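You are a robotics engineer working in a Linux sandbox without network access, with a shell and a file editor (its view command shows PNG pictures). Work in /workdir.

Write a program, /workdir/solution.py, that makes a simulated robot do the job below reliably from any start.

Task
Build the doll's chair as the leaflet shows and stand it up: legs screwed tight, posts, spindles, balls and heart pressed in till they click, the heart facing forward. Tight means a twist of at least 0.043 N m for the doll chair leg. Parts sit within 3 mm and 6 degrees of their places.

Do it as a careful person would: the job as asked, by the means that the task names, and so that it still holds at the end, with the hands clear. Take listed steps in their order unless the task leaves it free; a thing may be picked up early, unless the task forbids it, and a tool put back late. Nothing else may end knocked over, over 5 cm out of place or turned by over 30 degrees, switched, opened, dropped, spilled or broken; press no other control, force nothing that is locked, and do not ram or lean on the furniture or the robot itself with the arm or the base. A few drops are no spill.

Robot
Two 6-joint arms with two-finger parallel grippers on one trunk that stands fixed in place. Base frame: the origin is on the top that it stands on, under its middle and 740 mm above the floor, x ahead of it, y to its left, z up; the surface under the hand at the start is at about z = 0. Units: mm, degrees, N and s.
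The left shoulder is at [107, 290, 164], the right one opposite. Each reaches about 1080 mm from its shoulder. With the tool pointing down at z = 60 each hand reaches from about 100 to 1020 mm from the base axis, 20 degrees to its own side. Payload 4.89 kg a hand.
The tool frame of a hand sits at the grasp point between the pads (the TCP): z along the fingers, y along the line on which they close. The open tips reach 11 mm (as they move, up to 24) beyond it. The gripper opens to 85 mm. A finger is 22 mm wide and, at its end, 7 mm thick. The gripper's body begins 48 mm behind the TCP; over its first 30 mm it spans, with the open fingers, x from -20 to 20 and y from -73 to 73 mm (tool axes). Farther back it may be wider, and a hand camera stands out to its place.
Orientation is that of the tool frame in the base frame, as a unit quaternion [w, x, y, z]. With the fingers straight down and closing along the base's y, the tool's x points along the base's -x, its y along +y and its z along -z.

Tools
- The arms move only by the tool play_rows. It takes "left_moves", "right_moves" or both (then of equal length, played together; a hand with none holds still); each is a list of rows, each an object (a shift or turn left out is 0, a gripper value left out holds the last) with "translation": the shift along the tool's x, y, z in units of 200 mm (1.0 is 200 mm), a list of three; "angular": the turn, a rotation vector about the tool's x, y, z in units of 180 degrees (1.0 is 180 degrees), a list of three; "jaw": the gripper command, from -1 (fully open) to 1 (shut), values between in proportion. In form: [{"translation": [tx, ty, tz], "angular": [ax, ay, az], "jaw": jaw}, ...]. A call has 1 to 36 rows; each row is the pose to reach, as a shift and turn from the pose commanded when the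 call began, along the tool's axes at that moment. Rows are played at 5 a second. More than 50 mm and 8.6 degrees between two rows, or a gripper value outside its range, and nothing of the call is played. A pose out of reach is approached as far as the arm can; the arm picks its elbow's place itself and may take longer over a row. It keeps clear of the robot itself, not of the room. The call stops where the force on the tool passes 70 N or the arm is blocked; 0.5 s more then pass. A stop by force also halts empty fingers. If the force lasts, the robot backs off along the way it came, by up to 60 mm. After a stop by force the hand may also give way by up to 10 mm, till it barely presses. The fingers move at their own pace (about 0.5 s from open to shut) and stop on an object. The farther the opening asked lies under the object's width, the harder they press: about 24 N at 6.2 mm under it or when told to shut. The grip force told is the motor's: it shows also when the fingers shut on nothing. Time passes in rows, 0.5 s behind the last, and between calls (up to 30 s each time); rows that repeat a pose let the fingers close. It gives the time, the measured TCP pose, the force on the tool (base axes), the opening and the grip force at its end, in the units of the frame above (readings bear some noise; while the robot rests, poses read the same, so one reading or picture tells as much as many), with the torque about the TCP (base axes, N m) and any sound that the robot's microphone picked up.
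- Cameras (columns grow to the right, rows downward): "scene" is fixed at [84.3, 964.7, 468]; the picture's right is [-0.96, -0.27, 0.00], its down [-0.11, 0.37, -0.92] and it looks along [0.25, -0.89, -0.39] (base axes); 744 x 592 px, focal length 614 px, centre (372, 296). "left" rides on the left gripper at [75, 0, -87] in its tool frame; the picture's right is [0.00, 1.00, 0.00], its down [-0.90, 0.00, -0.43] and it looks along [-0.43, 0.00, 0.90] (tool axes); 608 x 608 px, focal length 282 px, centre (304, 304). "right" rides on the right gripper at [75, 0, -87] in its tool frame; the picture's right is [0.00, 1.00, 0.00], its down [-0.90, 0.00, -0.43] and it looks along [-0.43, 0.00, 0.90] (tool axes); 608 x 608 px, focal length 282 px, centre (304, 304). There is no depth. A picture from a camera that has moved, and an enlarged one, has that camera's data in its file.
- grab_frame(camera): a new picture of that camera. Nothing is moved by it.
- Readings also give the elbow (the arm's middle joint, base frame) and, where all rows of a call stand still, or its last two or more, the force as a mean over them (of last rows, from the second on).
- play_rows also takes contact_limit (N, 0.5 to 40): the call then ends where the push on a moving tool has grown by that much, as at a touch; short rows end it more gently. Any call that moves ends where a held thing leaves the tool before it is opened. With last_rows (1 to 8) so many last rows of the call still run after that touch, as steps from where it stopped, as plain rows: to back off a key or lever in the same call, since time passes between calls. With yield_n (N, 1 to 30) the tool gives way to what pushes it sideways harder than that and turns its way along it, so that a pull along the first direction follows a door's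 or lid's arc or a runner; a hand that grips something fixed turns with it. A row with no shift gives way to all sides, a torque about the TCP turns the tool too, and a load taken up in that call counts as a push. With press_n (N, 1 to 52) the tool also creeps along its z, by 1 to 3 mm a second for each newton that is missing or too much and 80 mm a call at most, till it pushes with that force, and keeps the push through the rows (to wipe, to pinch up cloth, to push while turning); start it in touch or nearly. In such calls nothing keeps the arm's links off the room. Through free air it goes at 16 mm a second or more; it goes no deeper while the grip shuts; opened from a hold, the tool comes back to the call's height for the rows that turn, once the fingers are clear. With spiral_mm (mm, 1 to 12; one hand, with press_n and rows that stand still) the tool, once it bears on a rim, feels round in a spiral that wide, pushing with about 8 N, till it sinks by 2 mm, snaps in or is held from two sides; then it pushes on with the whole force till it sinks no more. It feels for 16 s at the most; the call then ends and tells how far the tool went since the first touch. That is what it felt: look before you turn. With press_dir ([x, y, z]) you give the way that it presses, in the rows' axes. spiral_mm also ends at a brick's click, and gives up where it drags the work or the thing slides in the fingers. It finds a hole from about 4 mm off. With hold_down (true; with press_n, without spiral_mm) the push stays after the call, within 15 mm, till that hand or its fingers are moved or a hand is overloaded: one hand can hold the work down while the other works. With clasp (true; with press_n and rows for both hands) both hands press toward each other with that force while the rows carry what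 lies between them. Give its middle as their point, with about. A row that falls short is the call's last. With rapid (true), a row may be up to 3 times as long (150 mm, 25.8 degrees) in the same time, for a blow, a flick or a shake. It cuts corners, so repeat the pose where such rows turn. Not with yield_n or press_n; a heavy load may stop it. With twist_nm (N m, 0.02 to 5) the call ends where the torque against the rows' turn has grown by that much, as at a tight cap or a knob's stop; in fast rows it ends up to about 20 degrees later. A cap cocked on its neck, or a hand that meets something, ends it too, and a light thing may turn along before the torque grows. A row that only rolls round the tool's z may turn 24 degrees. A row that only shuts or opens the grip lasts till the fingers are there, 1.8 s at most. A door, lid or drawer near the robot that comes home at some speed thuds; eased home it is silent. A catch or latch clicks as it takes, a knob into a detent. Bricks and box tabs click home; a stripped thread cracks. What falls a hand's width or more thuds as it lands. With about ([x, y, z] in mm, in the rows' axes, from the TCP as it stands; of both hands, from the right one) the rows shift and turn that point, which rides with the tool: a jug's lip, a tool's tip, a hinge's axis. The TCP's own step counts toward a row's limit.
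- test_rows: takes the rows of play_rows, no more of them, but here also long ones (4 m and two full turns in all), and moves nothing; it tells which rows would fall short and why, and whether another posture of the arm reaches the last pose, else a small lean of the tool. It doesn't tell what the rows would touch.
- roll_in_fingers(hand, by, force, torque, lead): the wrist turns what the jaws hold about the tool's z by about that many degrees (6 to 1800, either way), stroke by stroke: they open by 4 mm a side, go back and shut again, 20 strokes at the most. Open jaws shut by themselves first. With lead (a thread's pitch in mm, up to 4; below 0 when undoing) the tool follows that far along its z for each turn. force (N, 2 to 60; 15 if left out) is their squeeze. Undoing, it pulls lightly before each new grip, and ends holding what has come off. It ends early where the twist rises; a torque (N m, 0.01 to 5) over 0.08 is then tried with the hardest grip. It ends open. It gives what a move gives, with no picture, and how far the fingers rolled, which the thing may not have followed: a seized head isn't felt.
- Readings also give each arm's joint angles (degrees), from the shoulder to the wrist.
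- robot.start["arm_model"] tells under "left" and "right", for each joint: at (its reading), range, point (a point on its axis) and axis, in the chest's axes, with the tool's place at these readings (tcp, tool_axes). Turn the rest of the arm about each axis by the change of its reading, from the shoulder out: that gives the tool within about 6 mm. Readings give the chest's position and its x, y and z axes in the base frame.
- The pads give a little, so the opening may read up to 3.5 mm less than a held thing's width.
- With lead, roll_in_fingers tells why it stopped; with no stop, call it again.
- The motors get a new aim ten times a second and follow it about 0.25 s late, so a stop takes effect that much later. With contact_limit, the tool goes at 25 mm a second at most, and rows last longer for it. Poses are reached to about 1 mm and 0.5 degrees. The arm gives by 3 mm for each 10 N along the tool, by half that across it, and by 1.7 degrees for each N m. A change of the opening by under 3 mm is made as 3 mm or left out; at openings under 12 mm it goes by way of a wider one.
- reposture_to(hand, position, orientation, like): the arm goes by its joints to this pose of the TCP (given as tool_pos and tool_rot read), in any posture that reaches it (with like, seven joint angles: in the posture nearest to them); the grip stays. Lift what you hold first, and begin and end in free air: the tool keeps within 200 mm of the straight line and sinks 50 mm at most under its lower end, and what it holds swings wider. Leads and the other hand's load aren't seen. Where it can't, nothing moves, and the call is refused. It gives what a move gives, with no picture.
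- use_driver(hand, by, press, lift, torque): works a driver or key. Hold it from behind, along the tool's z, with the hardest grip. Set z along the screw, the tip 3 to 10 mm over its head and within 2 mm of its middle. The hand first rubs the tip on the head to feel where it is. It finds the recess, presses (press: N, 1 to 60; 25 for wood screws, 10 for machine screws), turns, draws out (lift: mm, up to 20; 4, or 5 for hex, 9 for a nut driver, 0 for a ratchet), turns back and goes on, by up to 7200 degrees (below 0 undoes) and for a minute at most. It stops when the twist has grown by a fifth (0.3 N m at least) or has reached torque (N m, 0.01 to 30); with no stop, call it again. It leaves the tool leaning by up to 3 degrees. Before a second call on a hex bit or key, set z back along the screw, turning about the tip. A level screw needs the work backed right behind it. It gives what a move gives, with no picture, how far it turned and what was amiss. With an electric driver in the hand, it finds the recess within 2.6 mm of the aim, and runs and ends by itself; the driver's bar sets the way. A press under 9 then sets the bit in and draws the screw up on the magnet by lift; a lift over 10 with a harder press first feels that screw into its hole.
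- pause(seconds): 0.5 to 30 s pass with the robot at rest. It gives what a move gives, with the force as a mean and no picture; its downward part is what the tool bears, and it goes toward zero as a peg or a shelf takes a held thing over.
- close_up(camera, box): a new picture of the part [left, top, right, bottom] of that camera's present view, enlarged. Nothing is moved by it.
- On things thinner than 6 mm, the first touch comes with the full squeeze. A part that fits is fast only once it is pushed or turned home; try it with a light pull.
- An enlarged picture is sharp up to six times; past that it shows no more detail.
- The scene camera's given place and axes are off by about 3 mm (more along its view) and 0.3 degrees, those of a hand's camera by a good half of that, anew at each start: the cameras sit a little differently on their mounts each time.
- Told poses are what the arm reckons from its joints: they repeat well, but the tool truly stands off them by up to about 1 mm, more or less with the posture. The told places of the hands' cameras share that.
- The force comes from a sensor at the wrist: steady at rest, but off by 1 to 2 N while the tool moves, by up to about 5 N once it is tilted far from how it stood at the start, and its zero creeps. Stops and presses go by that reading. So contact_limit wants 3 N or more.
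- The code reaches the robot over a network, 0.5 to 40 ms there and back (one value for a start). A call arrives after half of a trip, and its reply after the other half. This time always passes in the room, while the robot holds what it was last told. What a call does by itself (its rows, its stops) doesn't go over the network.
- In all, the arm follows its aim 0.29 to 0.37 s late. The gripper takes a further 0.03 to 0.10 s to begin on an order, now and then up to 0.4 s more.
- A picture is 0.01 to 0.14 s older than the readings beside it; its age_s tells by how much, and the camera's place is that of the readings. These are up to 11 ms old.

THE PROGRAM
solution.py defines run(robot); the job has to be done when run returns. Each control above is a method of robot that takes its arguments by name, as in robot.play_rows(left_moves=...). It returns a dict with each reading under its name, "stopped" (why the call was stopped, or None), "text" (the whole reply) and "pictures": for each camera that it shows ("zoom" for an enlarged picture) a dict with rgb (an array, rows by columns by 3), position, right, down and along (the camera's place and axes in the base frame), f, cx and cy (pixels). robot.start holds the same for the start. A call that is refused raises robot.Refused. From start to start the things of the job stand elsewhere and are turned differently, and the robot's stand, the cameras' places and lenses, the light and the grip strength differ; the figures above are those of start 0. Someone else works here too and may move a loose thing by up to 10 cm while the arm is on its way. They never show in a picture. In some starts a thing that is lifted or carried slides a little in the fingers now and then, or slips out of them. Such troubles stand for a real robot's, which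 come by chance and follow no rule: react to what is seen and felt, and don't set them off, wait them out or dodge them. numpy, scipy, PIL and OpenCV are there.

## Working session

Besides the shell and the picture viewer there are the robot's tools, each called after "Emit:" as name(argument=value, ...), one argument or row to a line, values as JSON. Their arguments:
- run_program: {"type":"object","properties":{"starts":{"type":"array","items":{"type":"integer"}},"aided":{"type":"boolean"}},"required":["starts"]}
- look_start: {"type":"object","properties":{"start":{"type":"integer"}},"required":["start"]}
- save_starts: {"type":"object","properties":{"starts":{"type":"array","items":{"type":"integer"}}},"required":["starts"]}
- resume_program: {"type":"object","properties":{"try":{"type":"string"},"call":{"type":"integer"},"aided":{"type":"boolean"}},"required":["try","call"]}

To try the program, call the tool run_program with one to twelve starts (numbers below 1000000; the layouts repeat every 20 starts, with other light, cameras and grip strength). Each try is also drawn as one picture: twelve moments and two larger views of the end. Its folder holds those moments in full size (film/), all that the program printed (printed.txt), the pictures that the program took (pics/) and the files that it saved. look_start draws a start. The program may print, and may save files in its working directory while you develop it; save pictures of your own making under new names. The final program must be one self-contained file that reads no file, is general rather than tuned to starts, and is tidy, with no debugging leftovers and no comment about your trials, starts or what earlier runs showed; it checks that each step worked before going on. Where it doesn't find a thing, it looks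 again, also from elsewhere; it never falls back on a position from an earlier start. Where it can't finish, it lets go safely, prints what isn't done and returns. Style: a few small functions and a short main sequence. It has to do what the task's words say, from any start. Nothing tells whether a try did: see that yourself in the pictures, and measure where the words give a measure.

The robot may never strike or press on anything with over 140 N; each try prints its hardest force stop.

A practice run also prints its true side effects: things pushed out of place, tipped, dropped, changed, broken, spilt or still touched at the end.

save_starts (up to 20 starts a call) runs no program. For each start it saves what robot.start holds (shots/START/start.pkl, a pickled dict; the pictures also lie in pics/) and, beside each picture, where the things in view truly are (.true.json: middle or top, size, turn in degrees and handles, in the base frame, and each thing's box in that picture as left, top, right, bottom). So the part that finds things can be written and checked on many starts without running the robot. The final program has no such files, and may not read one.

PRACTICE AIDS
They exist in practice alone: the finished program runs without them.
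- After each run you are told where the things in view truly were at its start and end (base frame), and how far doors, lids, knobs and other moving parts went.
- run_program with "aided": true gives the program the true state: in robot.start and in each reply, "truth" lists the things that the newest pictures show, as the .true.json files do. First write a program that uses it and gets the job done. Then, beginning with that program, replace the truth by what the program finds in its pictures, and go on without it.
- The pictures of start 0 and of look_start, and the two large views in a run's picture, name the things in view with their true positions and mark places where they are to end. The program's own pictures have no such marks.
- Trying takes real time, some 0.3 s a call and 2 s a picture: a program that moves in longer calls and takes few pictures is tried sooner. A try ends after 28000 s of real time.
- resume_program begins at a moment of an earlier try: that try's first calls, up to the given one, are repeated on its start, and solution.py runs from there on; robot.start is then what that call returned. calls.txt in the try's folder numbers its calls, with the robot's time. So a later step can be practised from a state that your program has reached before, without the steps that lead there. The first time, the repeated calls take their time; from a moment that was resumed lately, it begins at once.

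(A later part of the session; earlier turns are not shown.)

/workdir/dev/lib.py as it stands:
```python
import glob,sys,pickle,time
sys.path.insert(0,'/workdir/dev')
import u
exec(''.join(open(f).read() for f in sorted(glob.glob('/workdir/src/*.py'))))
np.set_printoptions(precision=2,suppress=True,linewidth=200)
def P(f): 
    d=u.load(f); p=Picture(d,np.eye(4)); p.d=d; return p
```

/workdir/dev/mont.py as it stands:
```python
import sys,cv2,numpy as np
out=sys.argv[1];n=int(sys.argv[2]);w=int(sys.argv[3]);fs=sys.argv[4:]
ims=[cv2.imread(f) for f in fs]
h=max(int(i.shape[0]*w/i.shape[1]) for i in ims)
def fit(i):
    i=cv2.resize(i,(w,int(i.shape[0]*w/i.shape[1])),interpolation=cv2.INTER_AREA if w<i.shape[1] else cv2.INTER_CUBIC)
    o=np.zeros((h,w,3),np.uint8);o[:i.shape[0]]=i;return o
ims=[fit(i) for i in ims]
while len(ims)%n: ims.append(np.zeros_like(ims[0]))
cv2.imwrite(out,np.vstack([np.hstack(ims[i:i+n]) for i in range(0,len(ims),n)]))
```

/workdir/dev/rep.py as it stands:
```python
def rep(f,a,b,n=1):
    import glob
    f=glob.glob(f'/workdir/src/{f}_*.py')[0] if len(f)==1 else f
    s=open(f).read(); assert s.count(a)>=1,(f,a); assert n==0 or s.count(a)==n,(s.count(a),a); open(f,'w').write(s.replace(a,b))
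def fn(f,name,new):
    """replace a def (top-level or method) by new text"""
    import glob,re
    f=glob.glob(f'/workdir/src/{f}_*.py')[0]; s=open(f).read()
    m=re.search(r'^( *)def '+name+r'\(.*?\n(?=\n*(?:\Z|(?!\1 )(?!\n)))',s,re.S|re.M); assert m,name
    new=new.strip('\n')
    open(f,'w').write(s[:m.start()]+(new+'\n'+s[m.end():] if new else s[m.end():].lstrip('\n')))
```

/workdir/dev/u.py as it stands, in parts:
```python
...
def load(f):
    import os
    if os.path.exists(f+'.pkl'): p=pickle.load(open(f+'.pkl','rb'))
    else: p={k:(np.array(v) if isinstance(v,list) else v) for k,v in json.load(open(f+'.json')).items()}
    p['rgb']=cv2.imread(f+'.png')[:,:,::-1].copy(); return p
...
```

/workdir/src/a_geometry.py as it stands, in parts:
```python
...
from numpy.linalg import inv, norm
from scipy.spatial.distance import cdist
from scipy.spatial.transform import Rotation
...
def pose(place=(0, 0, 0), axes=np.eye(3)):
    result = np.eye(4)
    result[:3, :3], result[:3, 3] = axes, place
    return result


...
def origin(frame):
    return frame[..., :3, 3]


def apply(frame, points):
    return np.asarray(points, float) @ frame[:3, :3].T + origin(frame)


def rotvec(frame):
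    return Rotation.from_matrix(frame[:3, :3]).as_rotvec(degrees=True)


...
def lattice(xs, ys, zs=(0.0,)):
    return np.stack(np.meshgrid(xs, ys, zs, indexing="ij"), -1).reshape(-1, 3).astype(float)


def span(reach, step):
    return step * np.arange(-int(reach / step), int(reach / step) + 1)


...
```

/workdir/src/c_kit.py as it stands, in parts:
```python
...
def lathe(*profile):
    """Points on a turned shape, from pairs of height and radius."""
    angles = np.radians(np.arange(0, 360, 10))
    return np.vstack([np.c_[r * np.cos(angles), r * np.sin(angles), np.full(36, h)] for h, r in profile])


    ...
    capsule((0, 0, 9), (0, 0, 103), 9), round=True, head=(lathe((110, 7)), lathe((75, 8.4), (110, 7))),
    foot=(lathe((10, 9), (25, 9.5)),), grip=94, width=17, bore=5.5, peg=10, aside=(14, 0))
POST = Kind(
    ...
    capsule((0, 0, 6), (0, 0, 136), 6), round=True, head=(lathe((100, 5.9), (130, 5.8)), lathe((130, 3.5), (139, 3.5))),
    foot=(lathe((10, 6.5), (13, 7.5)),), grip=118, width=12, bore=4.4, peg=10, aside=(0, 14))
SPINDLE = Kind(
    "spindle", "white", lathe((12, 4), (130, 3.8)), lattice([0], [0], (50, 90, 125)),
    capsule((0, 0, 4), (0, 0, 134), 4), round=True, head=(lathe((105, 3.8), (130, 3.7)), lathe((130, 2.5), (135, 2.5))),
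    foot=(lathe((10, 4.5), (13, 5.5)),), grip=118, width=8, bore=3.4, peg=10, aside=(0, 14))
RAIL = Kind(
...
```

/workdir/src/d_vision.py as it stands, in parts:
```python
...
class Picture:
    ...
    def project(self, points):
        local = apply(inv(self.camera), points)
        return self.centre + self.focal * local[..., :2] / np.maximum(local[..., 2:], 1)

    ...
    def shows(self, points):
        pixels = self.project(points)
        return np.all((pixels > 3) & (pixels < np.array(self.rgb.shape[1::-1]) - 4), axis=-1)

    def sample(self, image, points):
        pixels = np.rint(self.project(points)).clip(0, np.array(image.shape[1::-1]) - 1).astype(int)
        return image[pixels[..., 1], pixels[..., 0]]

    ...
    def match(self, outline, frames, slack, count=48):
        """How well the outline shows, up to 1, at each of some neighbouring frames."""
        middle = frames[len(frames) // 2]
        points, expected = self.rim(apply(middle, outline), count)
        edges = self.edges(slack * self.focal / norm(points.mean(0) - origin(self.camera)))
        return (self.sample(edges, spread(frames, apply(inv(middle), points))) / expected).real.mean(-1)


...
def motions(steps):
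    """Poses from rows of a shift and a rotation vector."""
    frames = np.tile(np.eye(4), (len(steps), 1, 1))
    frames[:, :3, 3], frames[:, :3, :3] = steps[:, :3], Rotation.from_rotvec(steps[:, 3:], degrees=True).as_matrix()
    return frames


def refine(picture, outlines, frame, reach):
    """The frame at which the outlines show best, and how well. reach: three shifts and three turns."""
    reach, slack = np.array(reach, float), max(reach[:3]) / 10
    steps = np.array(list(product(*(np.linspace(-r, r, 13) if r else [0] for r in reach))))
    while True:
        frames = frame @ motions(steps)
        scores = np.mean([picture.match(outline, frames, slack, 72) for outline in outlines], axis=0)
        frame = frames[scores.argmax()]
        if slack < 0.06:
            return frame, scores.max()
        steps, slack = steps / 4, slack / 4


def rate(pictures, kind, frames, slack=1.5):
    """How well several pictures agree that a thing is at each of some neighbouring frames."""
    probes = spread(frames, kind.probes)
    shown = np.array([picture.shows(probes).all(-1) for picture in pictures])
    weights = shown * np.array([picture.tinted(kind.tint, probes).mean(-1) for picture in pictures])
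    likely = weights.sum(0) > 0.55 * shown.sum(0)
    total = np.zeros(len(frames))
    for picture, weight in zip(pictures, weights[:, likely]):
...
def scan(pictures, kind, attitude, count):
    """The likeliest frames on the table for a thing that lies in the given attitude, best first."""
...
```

View /workdir/dev/m.jpg

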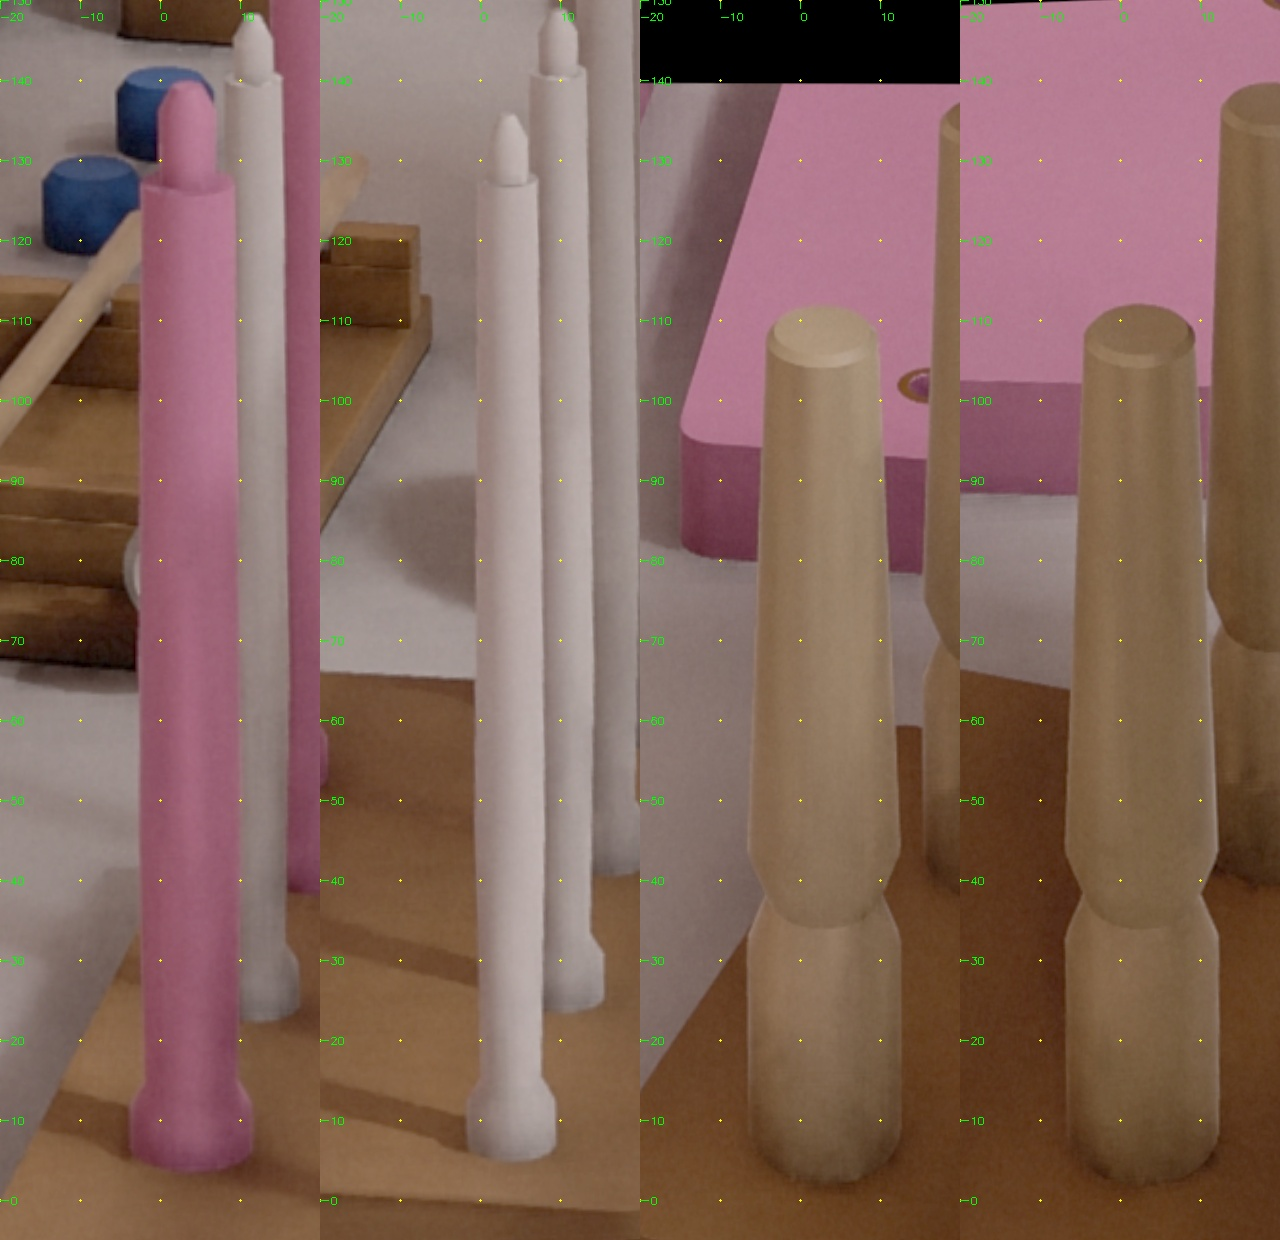

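```bash
cd /workdir/dev && python3 - <<'E'
from rep import *
fn('d','refine','''
def refine(picture, outlines, frame, reach):
    """The frame at which the outlines show best, and how well. reach: three shifts and three turns."""
    ranges = [np.linspace(-r, r, 13) if r else [0] for r in reach]
    steps, fits = np.array(list(product(*ranges))), []

    def trial(middle, scale):
        frames = middle @ motions(steps * scale)
        return frames, np.mean([picture.match(shape, frames, scale * max(reach[:3]) / 10, 72) for shape in outlines], 0)

    starts, scores = trial(frame, 1)
    peaks = np.flatnonzero(scores == maximum_filter(scores.reshape(list(map(len, ranges))), 3).ravel())
    for peak in peaks[np.argsort(-scores[peaks])[:4]]:
        best = starts[peak]
        for scale in (1 / 4, 1 / 16, 1 / 48)[:2 + (max(reach[:3]) > 9)]:
            frames, scores = trial(best, scale)
            best = frames[scores.argmax()]
        fits.append((best, scores.max()))
    return max(fits, key=lambda fit: fit[1])
''')
rep('a','from scipy.spatial.distance','from scipy.ndimage import maximum_filter\nfrom scipy.spatial.distance')
rep('c','foot=(lathe((10, 6.5), (13, 7.5)),)','foot=(lathe((10, 7.5), (14, 7.5)),)')
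rep('c','foot=(lathe((10, 4.5), (13, 5.5)),)','foot=(lathe((10, 5.5), (14, 5.5)),)')
rep('c','foot=(lathe((10, 9), (25, 9.5)),)','foot=(lathe((10, 9.5), (25, 9.5)),)')
rep('c','lathe((130, 2.5), (135, 2.5))','lathe((130, 2.1), (135, 2.1))')
E
cat > t7.py <<'E'
from lib import *
def redo(run,n,outl=None,reach=None):
    p=P(f'/workdir/runs/{run}/z{n:04d}'); cam,o,f,r,res=pickle.load(open(f'/workdir/runs/{run}/o{n:04d}.pkl','rb')); p.camera=cam
    t=time.time(); fr,s=refine(p,outl or o,f,reach or r)
    print(n,f'old {res[1]:.2f}',origin(inv(f)@res[0]),f'new {s:.2f}',origin(inv(f)@fr),rotvec(inv(f)@fr),f'{time.time()-t:.1f}s')
    im=p.rgb[:,:,::-1].copy()
    for k in outl or o:
        for q in p.project(p.rim(apply(fr,k),60)[0]): cv2.circle(im,tuple(np.rint(q).clip(-999,2000).astype(int).tolist()),1,(0,255,0),-1)
    return im
if __name__=='__main__':
    R='017_start6'
    ims=[redo(R,327,POST.foot),redo(R,343),redo(R,69,LEG.foot)]
    for n in (127,186,245): redo(R,n,LEG.foot)
    for n in (25,28,42,45,58,64,68,316,322): redo(R,n)
    cv2.imwrite('m.jpg',np.hstack(ims))
E
python3 t7.py; cat > t8.py <<'E'
from lib import *
R='/workdir/runs/017_start6/'
ps=[P(f[:-4]) for f in sorted(glob.glob(R+'z00[012]*.png')) if int(f[-8:-4])<=22]
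print(len(ps))
fr=motions(np.c_[lattice(span(8,2),span(8,2))+[496,319,0],np.zeros((81,3))])
print(rate(ps,BALL,fr).max())
ims=[]
for p in ps:
    if p.shows(np.array([496,319,17.])):
        m=p.match(BALL.outline,fr,1.5); i=m.argmax()
        print(origin(p.camera),origin(fr[i]),m[i],p.sample(p.tints,apply(fr[i],BALL.probes)))
        c=p.project(np.array([496,319,17.])).astype(int); im=cv2.getRectSubPix(p.rgb[:,:,::-1].copy(),(100,100),tuple(map(float,c))); ims.append(cv2.resize(im,(300,300)))
cv2.imwrite('m2.jpg',np.hstack(ims))
for f in scan(ps,BALL,pose(),8): print(origin(f),rate(ps,BALL,f[None]))
E
python3 t8.py; python3 mont.py m.jpg 1 1800 m.jpg m2.jpg
```

```text
327 old 0.06 [-3.67 -3.28  0.  ] new 0.22 [-1.25  0.7  -0.  ] [-0.  0.  0.] 0.1s
343 old 0.26 [-19.31  -1.09   0.  ] new 0.32 [ 1.25 -0.19  0.  ] [0.   0.   1.16] 1.1s
69 old 0.35 [ 0.92 -1.15  0.  ] new 0.51 [ 1.5  -1.04  0.  ] [ 0.  0. -0.] 0.1s
127 old 0.31 [0.83 0.31 0.  ] new 0.49 [1.5  0.23 0.  ] [-0.  0. -0.] 0.1s
186 old 0.33 [ 0.42  0.34 -0.  ] new 0.47 [ 1.    0.31 -0.  ] [-0.  0. -0.] 0.1s
245 old 0.28 [ 1.08 -0.16 -0.  ] new 0.45 [ 1.58 -0.03 -0.  ] [-0.  0.  0.] 0.1s
25 old 0.68 [1.67 0.25 0.  ] new 0.68 [1.67 0.25 0.  ] [ 0.  0. -0.] 0.1s
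28 old 0.85 [ 2.67 -1.5   0.  ] new 0.85 [ 2.67 -1.5   0.  ] [0. 0. 0.] 0.1s
42 old 0.43 [ 7.31 -0.85  0.  ] new 0.43 [ 7.31 -0.85  0.  ] [ 0.    0.   -7.75] 0.1s
45 old 0.92 [-2.5   1.58  0.  ] new 0.92 [-2.5   1.58  0.  ] [ 0.  0. -0.] 0.1s
58 old 0.40 [-2.19  5.83  0.  ] new 0.40 [-2.19  5.83  0.  ] [0. 0. 0.] 0.1s
64 old 0.57 [-3.19 -2.53  0.  ] new 0.57 [-3.19 -2.56  0.  ] [ 0.   -0.   -0.09] 0.7s
68 old 0.89 [0.22 0.66 0.  ] new 0.89 [0.22 0.66 0.  ] [-0. -0.  0.] 0.1s
316 old 0.38 [-1.53  0.66  0.  ] new 0.38 [-1.53  0.66  0.  ] [0. 0. 0.] 0.1s
322 old 0.43 [-4.29 -0.74  0.  ] new 0.43 [-4.1  -0.79  0.  ] [0.   0.   0.59] 1.1s
12
0.153863427912293
[ 298.6 -215.2  517.2] [498. 323.   0.] 0.40850103306593316 [0 0 0 0 0 0 0 0 0]
[374.2 -39.5 517.7] [496. 321.   0.] 0.3695176753952642 [-1  0  2  2  0  0  0  0  0]
[374.4   5.5 518.3] [496. 321.   0.] 0.42039810964515106 [-1  2  2  0  0  0  0  0  0]
[297.8 213.8 516.5] [492. 317.   0.] 0.5062708766192872 [2 0 2 0 0 0 0 0 0]
[403.4 225.  516.3] [504. 313.   0.] 0.43952407195978765 [0 0 0 0 0 0 0 0 0]
[402.9 180.  516.2] [504. 311.   0.] 0.41806722252099116 [0 0 0 0 0 0 0 0 0]
[248. 246.   0.] [0.41]
[408. 368.   0.] [0.27]
[ 378. -350.    0.] [0.25]
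[ 454. -420.    0.] [0.21]
[408. 408.   0.] [0.17]
[ 464. -280.    0.] [0.18]
[ 386. -400.    0.] [0.17]
[156. 190.   0.] [0.18]
```

View /workdir/dev/m.jpg

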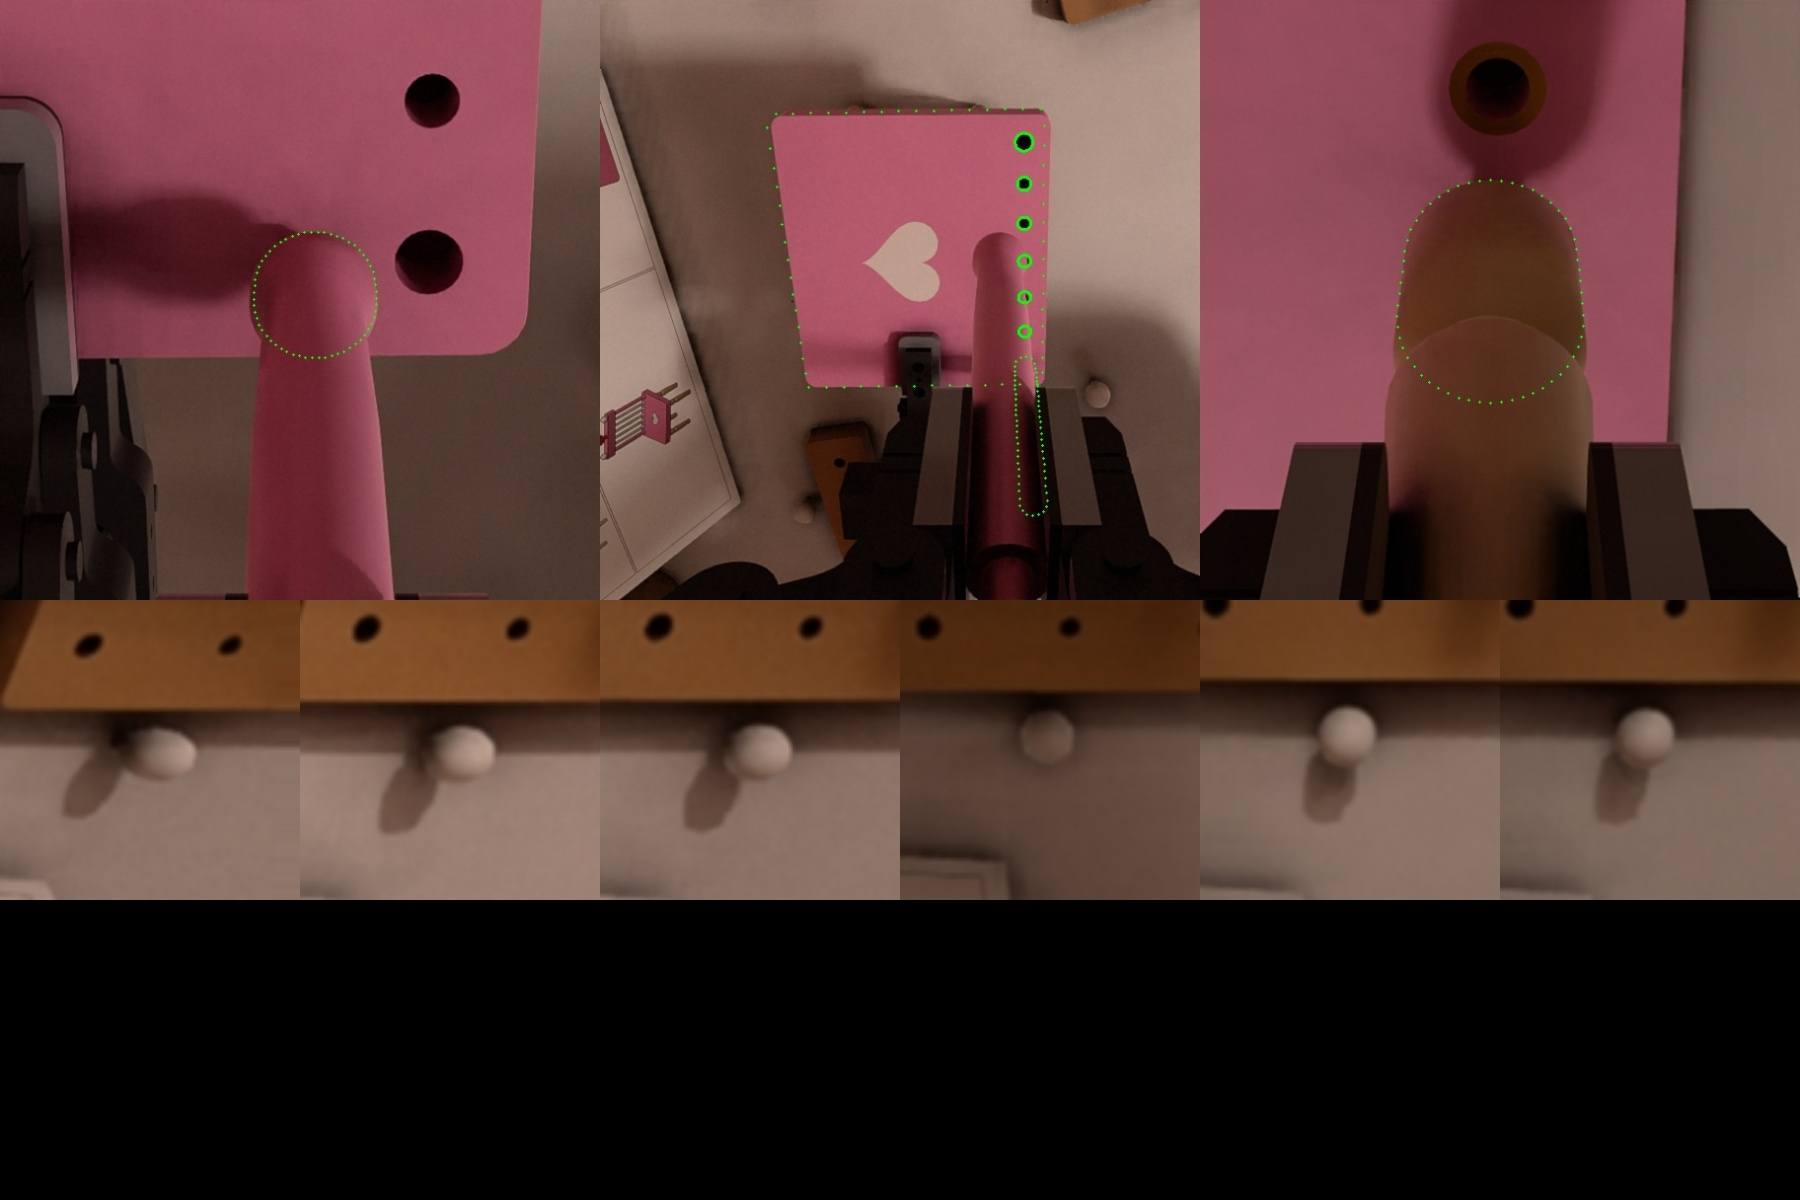

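```bash
cd /workdir/dev && cat > t8.py <<'E'
from lib import *
R='/workdir/runs/017_start6/'
ps=[P(f[:-4]) for f in sorted(glob.glob(R+'z00[012]*.png')) if int(f[-8:-4])<=22]
for p in ps: p.camera=p.told@pose([-0.79, -0.44, -0.21] if p.d['hand']=='right' else [1.11, 3.3, 1.58])
for c in ([496,319,0],[252,248,0]):
  fr=motions(np.c_[lattice(span(8,1),span(8,1))+c,np.zeros((289,3))])
  for sl in (1.5,1.0):
    print(sl,rate(ps,BALL,fr,sl).max(),[(origin(fr[m.argmax()])[:2]-c[:2],round(m.max(),2)) for m in [p.match(BALL.outline,fr,sl) for p in ps if p.shows(np.array(c)+17*Z)]])
for f in scan(ps,BALL,pose(),8): print(origin(f),rate(ps,BALL,f[None]),rate(ps,BALL,f@motions(np.c_[lattice(span(2,1),span(2,1)),np.zeros((25,3))]),0.7).max())
E
python3 t8.py | sed 's/array//g; s/np.float64//g'
```

```text
1.5 0.2688356017743288 [(([1., 2.]), (0.47)), (([1., 2.]), (0.45)), (([0., 2.]), (0.51)), (([-2., -1.]), (0.66)), (([-1., -1.]), (0.44)), (([-1., -1.]), (0.39))]
1.0 0.2567235479662482 [(([1., 2.]), (0.47)), (([1., 2.]), (0.45)), (([0., 2.]), (0.51)), (([-2., -1.]), (0.66)), (([-1., -1.]), (0.55)), (([-1., -1.]), (0.52))]
1.5 0.5043331910213709 [(([-1.,  2.]), (0.43)), (([-1.,  2.]), (0.48)), (([0., 0.]), (0.78)), (([0., 0.]), (0.79)), (([0., 0.]), (0.78)), (([0., 0.]), (0.74)), (([1., 0.]), (0.8))]
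1.0 0.46010579713264665 [(([-1.,  2.]), (0.43)), (([-1.,  2.]), (0.48)), (([0., 0.]), (0.81)), (([0., 0.]), (0.79)), (([1., 0.]), (0.72)), (([1., 0.]), (0.63)), (([1., 0.]), (0.71))]
[252. 248.   0.] [0.5] 0.46010579713264665
[412. 368.   0.] [0.28] 0.28539193926425643
[ 468. -280.    0.] [0.24] 0.25564003885791925
[496. 320.   0.] [0.24] 0.2511203449670106
[ 376. -350.    0.] [0.24] 0.2558957190332988
[ 454. -420.    0.] [0.22] 0.22114830145408312
[ 422. -280.    0.] [0.21] 0.20245637915766912
[398. 428.   0.] [0.2] 0.20278011171769494
```

```bash
cd /workdir/dev && cat t3.py; ls ../runs/015_start0; python3 -c "
import pickle;d=pickle.load(open('../runs/017_start6/z0327.pkl','rb'));print(d['truth'][0])"; cat t5.py
```

```text
from lib import *
for d in sorted(glob.glob('/workdir/runs/015_start*')):
    if sys.argv[1:] and d.split('start')[1] not in sys.argv[1:]: continue
    pics=[P(f[:-4]) for f in sorted(glob.glob(d+'/s[0-5][ab].png'))]
    T={(t['name'],tuple(t['centre'])):t for p in pics for t in p.d['truth']}
    print(d,[(t['name'],t['centre'],t['size']) for t in T.values() if 'chair' not in t['name'] and 'heart' not in t['name'] or 'leaf' in t['name'] or 'holder' in t['name']])
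    for kind,key in zip(KINDS,'seat leg post spindle rail finial heart'.split()):
        t0=time.time(); size=np.ptp(kind.outline[:,0])
        att=[flat(kind.rest*Z,y) for y in ([0] if kind.round else np.arange(0,180,400/size))]
        r=scan(pics,kind,[(80,-380),(620,680)],att,kind.count+2)
        tr=np.array([k[1] for k in T if key in k[0]]).reshape(-1,3)
        print('  ',key,f'{time.time()-t0:.0f}s',' '.join(f"{s:.2f}/{cdist([origin(f)[:2]],tr[:,:2]).min(initial=999):.0f}"+('' if cdist([origin(f)[:2]],tr[:,:2]).min(initial=999)<6 else str(origin(f)[:2].astype(int))) for s,f in r))
calls.txt
cl0.pkl
cl0.png
cl1.pkl
cl1.png
cl2.pkl
cl2.png
cl3.pkl
cl3.png
cl4.pkl
cl4.png
cl5.pkl
cl5.png
cr1.pkl
cr1.png
cr2.pkl
cr2.png
cr3.pkl
cr3.png
cr4.pkl
cr4.png
cr5.pkl
cr5.png
film
film.png
pics
printed.txt
s0a.pkl
s0a.png
s0b.pkl
s0b.png
s1a.pkl
s1a.png
s1b.pkl
s1b.png
s2a.pkl
s2a.png
s2b.pkl
s2b.png
s3a.pkl
s3a.png
s3b.pkl
s3b.png
s4a.pkl
s4a.png
s4b.pkl
s4b.png
s5a.pkl
s5a.png
s5b.pkl
s5b.png
solution.py
{'name': 'doll chair seat', 'centre': [343.0, 87.0, 109.0], 'size': [152.0, 136.0, 18.0], 'yaw': 81.0, 'tilt': 0, 'foot_top_z': [100.0, 118.0]}
# offline planning check on true layouts
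from lib import *
import json
KN={'seat':SEAT,'leg':LEG,'post':POST,'spindle':SPINDLE,'rail':RAIL,'finial':BALL,'heart':HEART}
class Fake:
    def __init__(s,st): s.start=st
    def grab_frame(s,camera): return s.start
def world(i):
    st=pickle.load(open(f'/workdir/shots/{i}/start.pkl','rb')); shop=Shop(Fake(st)); T={}
    for f in glob.glob(f'/workdir/shots/{i}/pics/*.true.json'):
        for t in json.load(open(f))['things']: T[t['name'],tuple(t['centre'])]=t
    for t in T.values():
        k=KN.get(t['name'].split()[-1])
        if k is SEAT: shop.seat.frame=flat(at(t['centre'],0),t['yaw'])@UPTURNED; shop.parts.append(shop.seat)
        elif k: shop.parts.append(Part(k,flat(at(t['centre'],t['foot_top_z'][0]),t['yaw'])))
    L=np.array([origin(p.frame) for p in shop.parts if p.kind is LEG]); shop.parts.append(Part(LEG_HOLDER,flat(at(L.mean(0),0),heading(L[1]-L[0]))))
    Q=np.array([origin(p.frame) for p in shop.parts if p.kind is POST]); shop.parts.append(Part(ROD_HOLDER,flat(at(Q.mean(0),0),heading(Q[1]-Q[0]))@pose(-25*Y)))
    for n in('left','right'): st[n+'_joint angles']=np.insert(PARKED+(n=='left'),2,0)
    return shop
if __name__=='__main__':
  for i in map(int,sys.argv[1:]):
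    shop=world(i); t0=time.time(); out=[]
    rings=np.array([origin(shop.seat.frame@s) for k,s in PLAN[:4]]); rods=np.array([origin(p.frame) for p in shop.parts if p.kind in(POST,SPINDLE)])
    out.append(f'ring-rod {cdist(rings[:,:2],rods[:,:2]).min():.0f}')
    for n,(kind,socket) in enumerate(PLAN):
        try:
            if n==4:
                stand,grip=choose_stand(shop); out.append(f'| {origin(shop.seat.frame)[:2]}->{origin(stand)[:2]} {heading(stand[:,0]):.0f} side{grip[1,0]:.0f} room{stand_room(shop,stand,grip,shop.things(shop.seat)):.0f}|')
                shop.seat.frame=stand; shop.steadying=shop.left; shop.state['left_joint angles']=np.insert(shop.left.chain.solve(stand@grip),2,0); shop.state['left_grip_width']=18
            import lib
            def lg(shop): shop.steadying=None; shop.state['left_joint angles']=np.insert(PARKED,2,0); out.append('letgo')
            lib.let_go_of_chair=lg
            if not any(p.kind is kind for p in shop.parts): out.append('?')
            else:
                arm,part,g=choose_grip(shop,kind,socket); shop.parts.remove(part); out.append(f"{kind.name[0]}{arm.name[0].upper()}{np.degrees(np.arccos(-g[2,2])):.0f}".rstrip('0') if g[2,2]<-.999 else f"{kind.name[0]}{arm.name[0].upper()}{np.degrees(np.arccos(-g[2,2])):.0f}")
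        except Trouble as e: out.append(f'!!{e} {[origin(p.frame)[:2].tolist() for p in shop.parts if p.kind is kind]}')
        shop.seat.fitted.append((kind,socket))
    print(i,f'{time.time()-t0:.0f}s',*out,flush=True)
```

```bash
cd /workdir/dev && cat > t8.py <<'E'
from lib import *
for d in sorted(glob.glob('/workdir/runs/015_start*'))+['/workdir/runs/017_start6']:
    ps=[P(f[:-4]) for f in sorted(glob.glob(d+'/s[0-5][ab].png'))] or [P(f[:-4]) for f in sorted(glob.glob(d+'/z00[012]*.png')) if int(f[-8:-4])<=22]
    tr=np.array([t['centre'] for p in ps for t in p.d['truth'] if 'finial' in t['name']])
    t0=time.time(); c=scan(ps,BALL,pose(),25); t1=time.time(); out=[]
    near=motions(np.c_[lattice(span(5,.5),span(5,.5)),np.zeros((441,3))])
    for i,f in enumerate(c):
        s=[p.match(BALL.outline,f@near,0.5).max() for p in ps if p.shows(apply(f,BALL.probes)).all()]
        out.append((sum(s)/(len(s)+.5),i,cdist([origin(f)[:2]],tr[:,:2]).min(),origin(f)[:2]))
    print(d[-7:],f'{t1-t0:.0f}s {time.time()-t1:.0f}s',*[f"{s:.2f}#{i}"+('*' if e<7 else str(o.astype(int))) for s,i,e,o in sorted(out,key=lambda o:-o[0])[:5]])
E
python3 t8.py
```

```text
_start0 3s 0s 0.54#0* 0.39#2[ 418 -274] 0.39#4[ 374 -276] 0.37#7* 0.35#1[218 530]
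start12 3s 0s 0.54#0* 0.52#15[ 486 -420] 0.49#1* 0.39#2[ 468 -220] 0.38#4[ 422 -224]
start13 3s 0s 0.39#5[ 550 -404] 0.39#1* 0.36#0* 0.32#2[ 642 -374] 0.31#6[ 656 -338]
start15 3s 0s 0.55#0* 0.48#1* 0.41#2[ 470 -328] 0.34#11[ 426 -328] 0.27#4[104 470]
start19 3s 0s 0.59#0* 0.41#5* 0.37#2[ 324 -380] 0.35#1[ 368 -380] 0.28#7[192 142]
_start3 3s 0s 0.60#0* 0.47#7* 0.36#1[214 138] 0.35#10[ 468 -328] 0.27#15[560 616]
_start4 3s 0s 0.52#5* 0.47#0* 0.35#3[442 -88] 0.35#6[ 418 -326] 0.34#8[ 372 -326]
_start5 3s 0s 0.52#0* 0.49#1* 0.31#8[ 424 -272] 0.31#6[ 468 -272] 0.31#11[414 348]
_start6 3s 0s 0.69#0* 0.49#24* 0.41#5[ 464 -280] 0.37#1[408 368] 0.36#11[ 420 -280]
```

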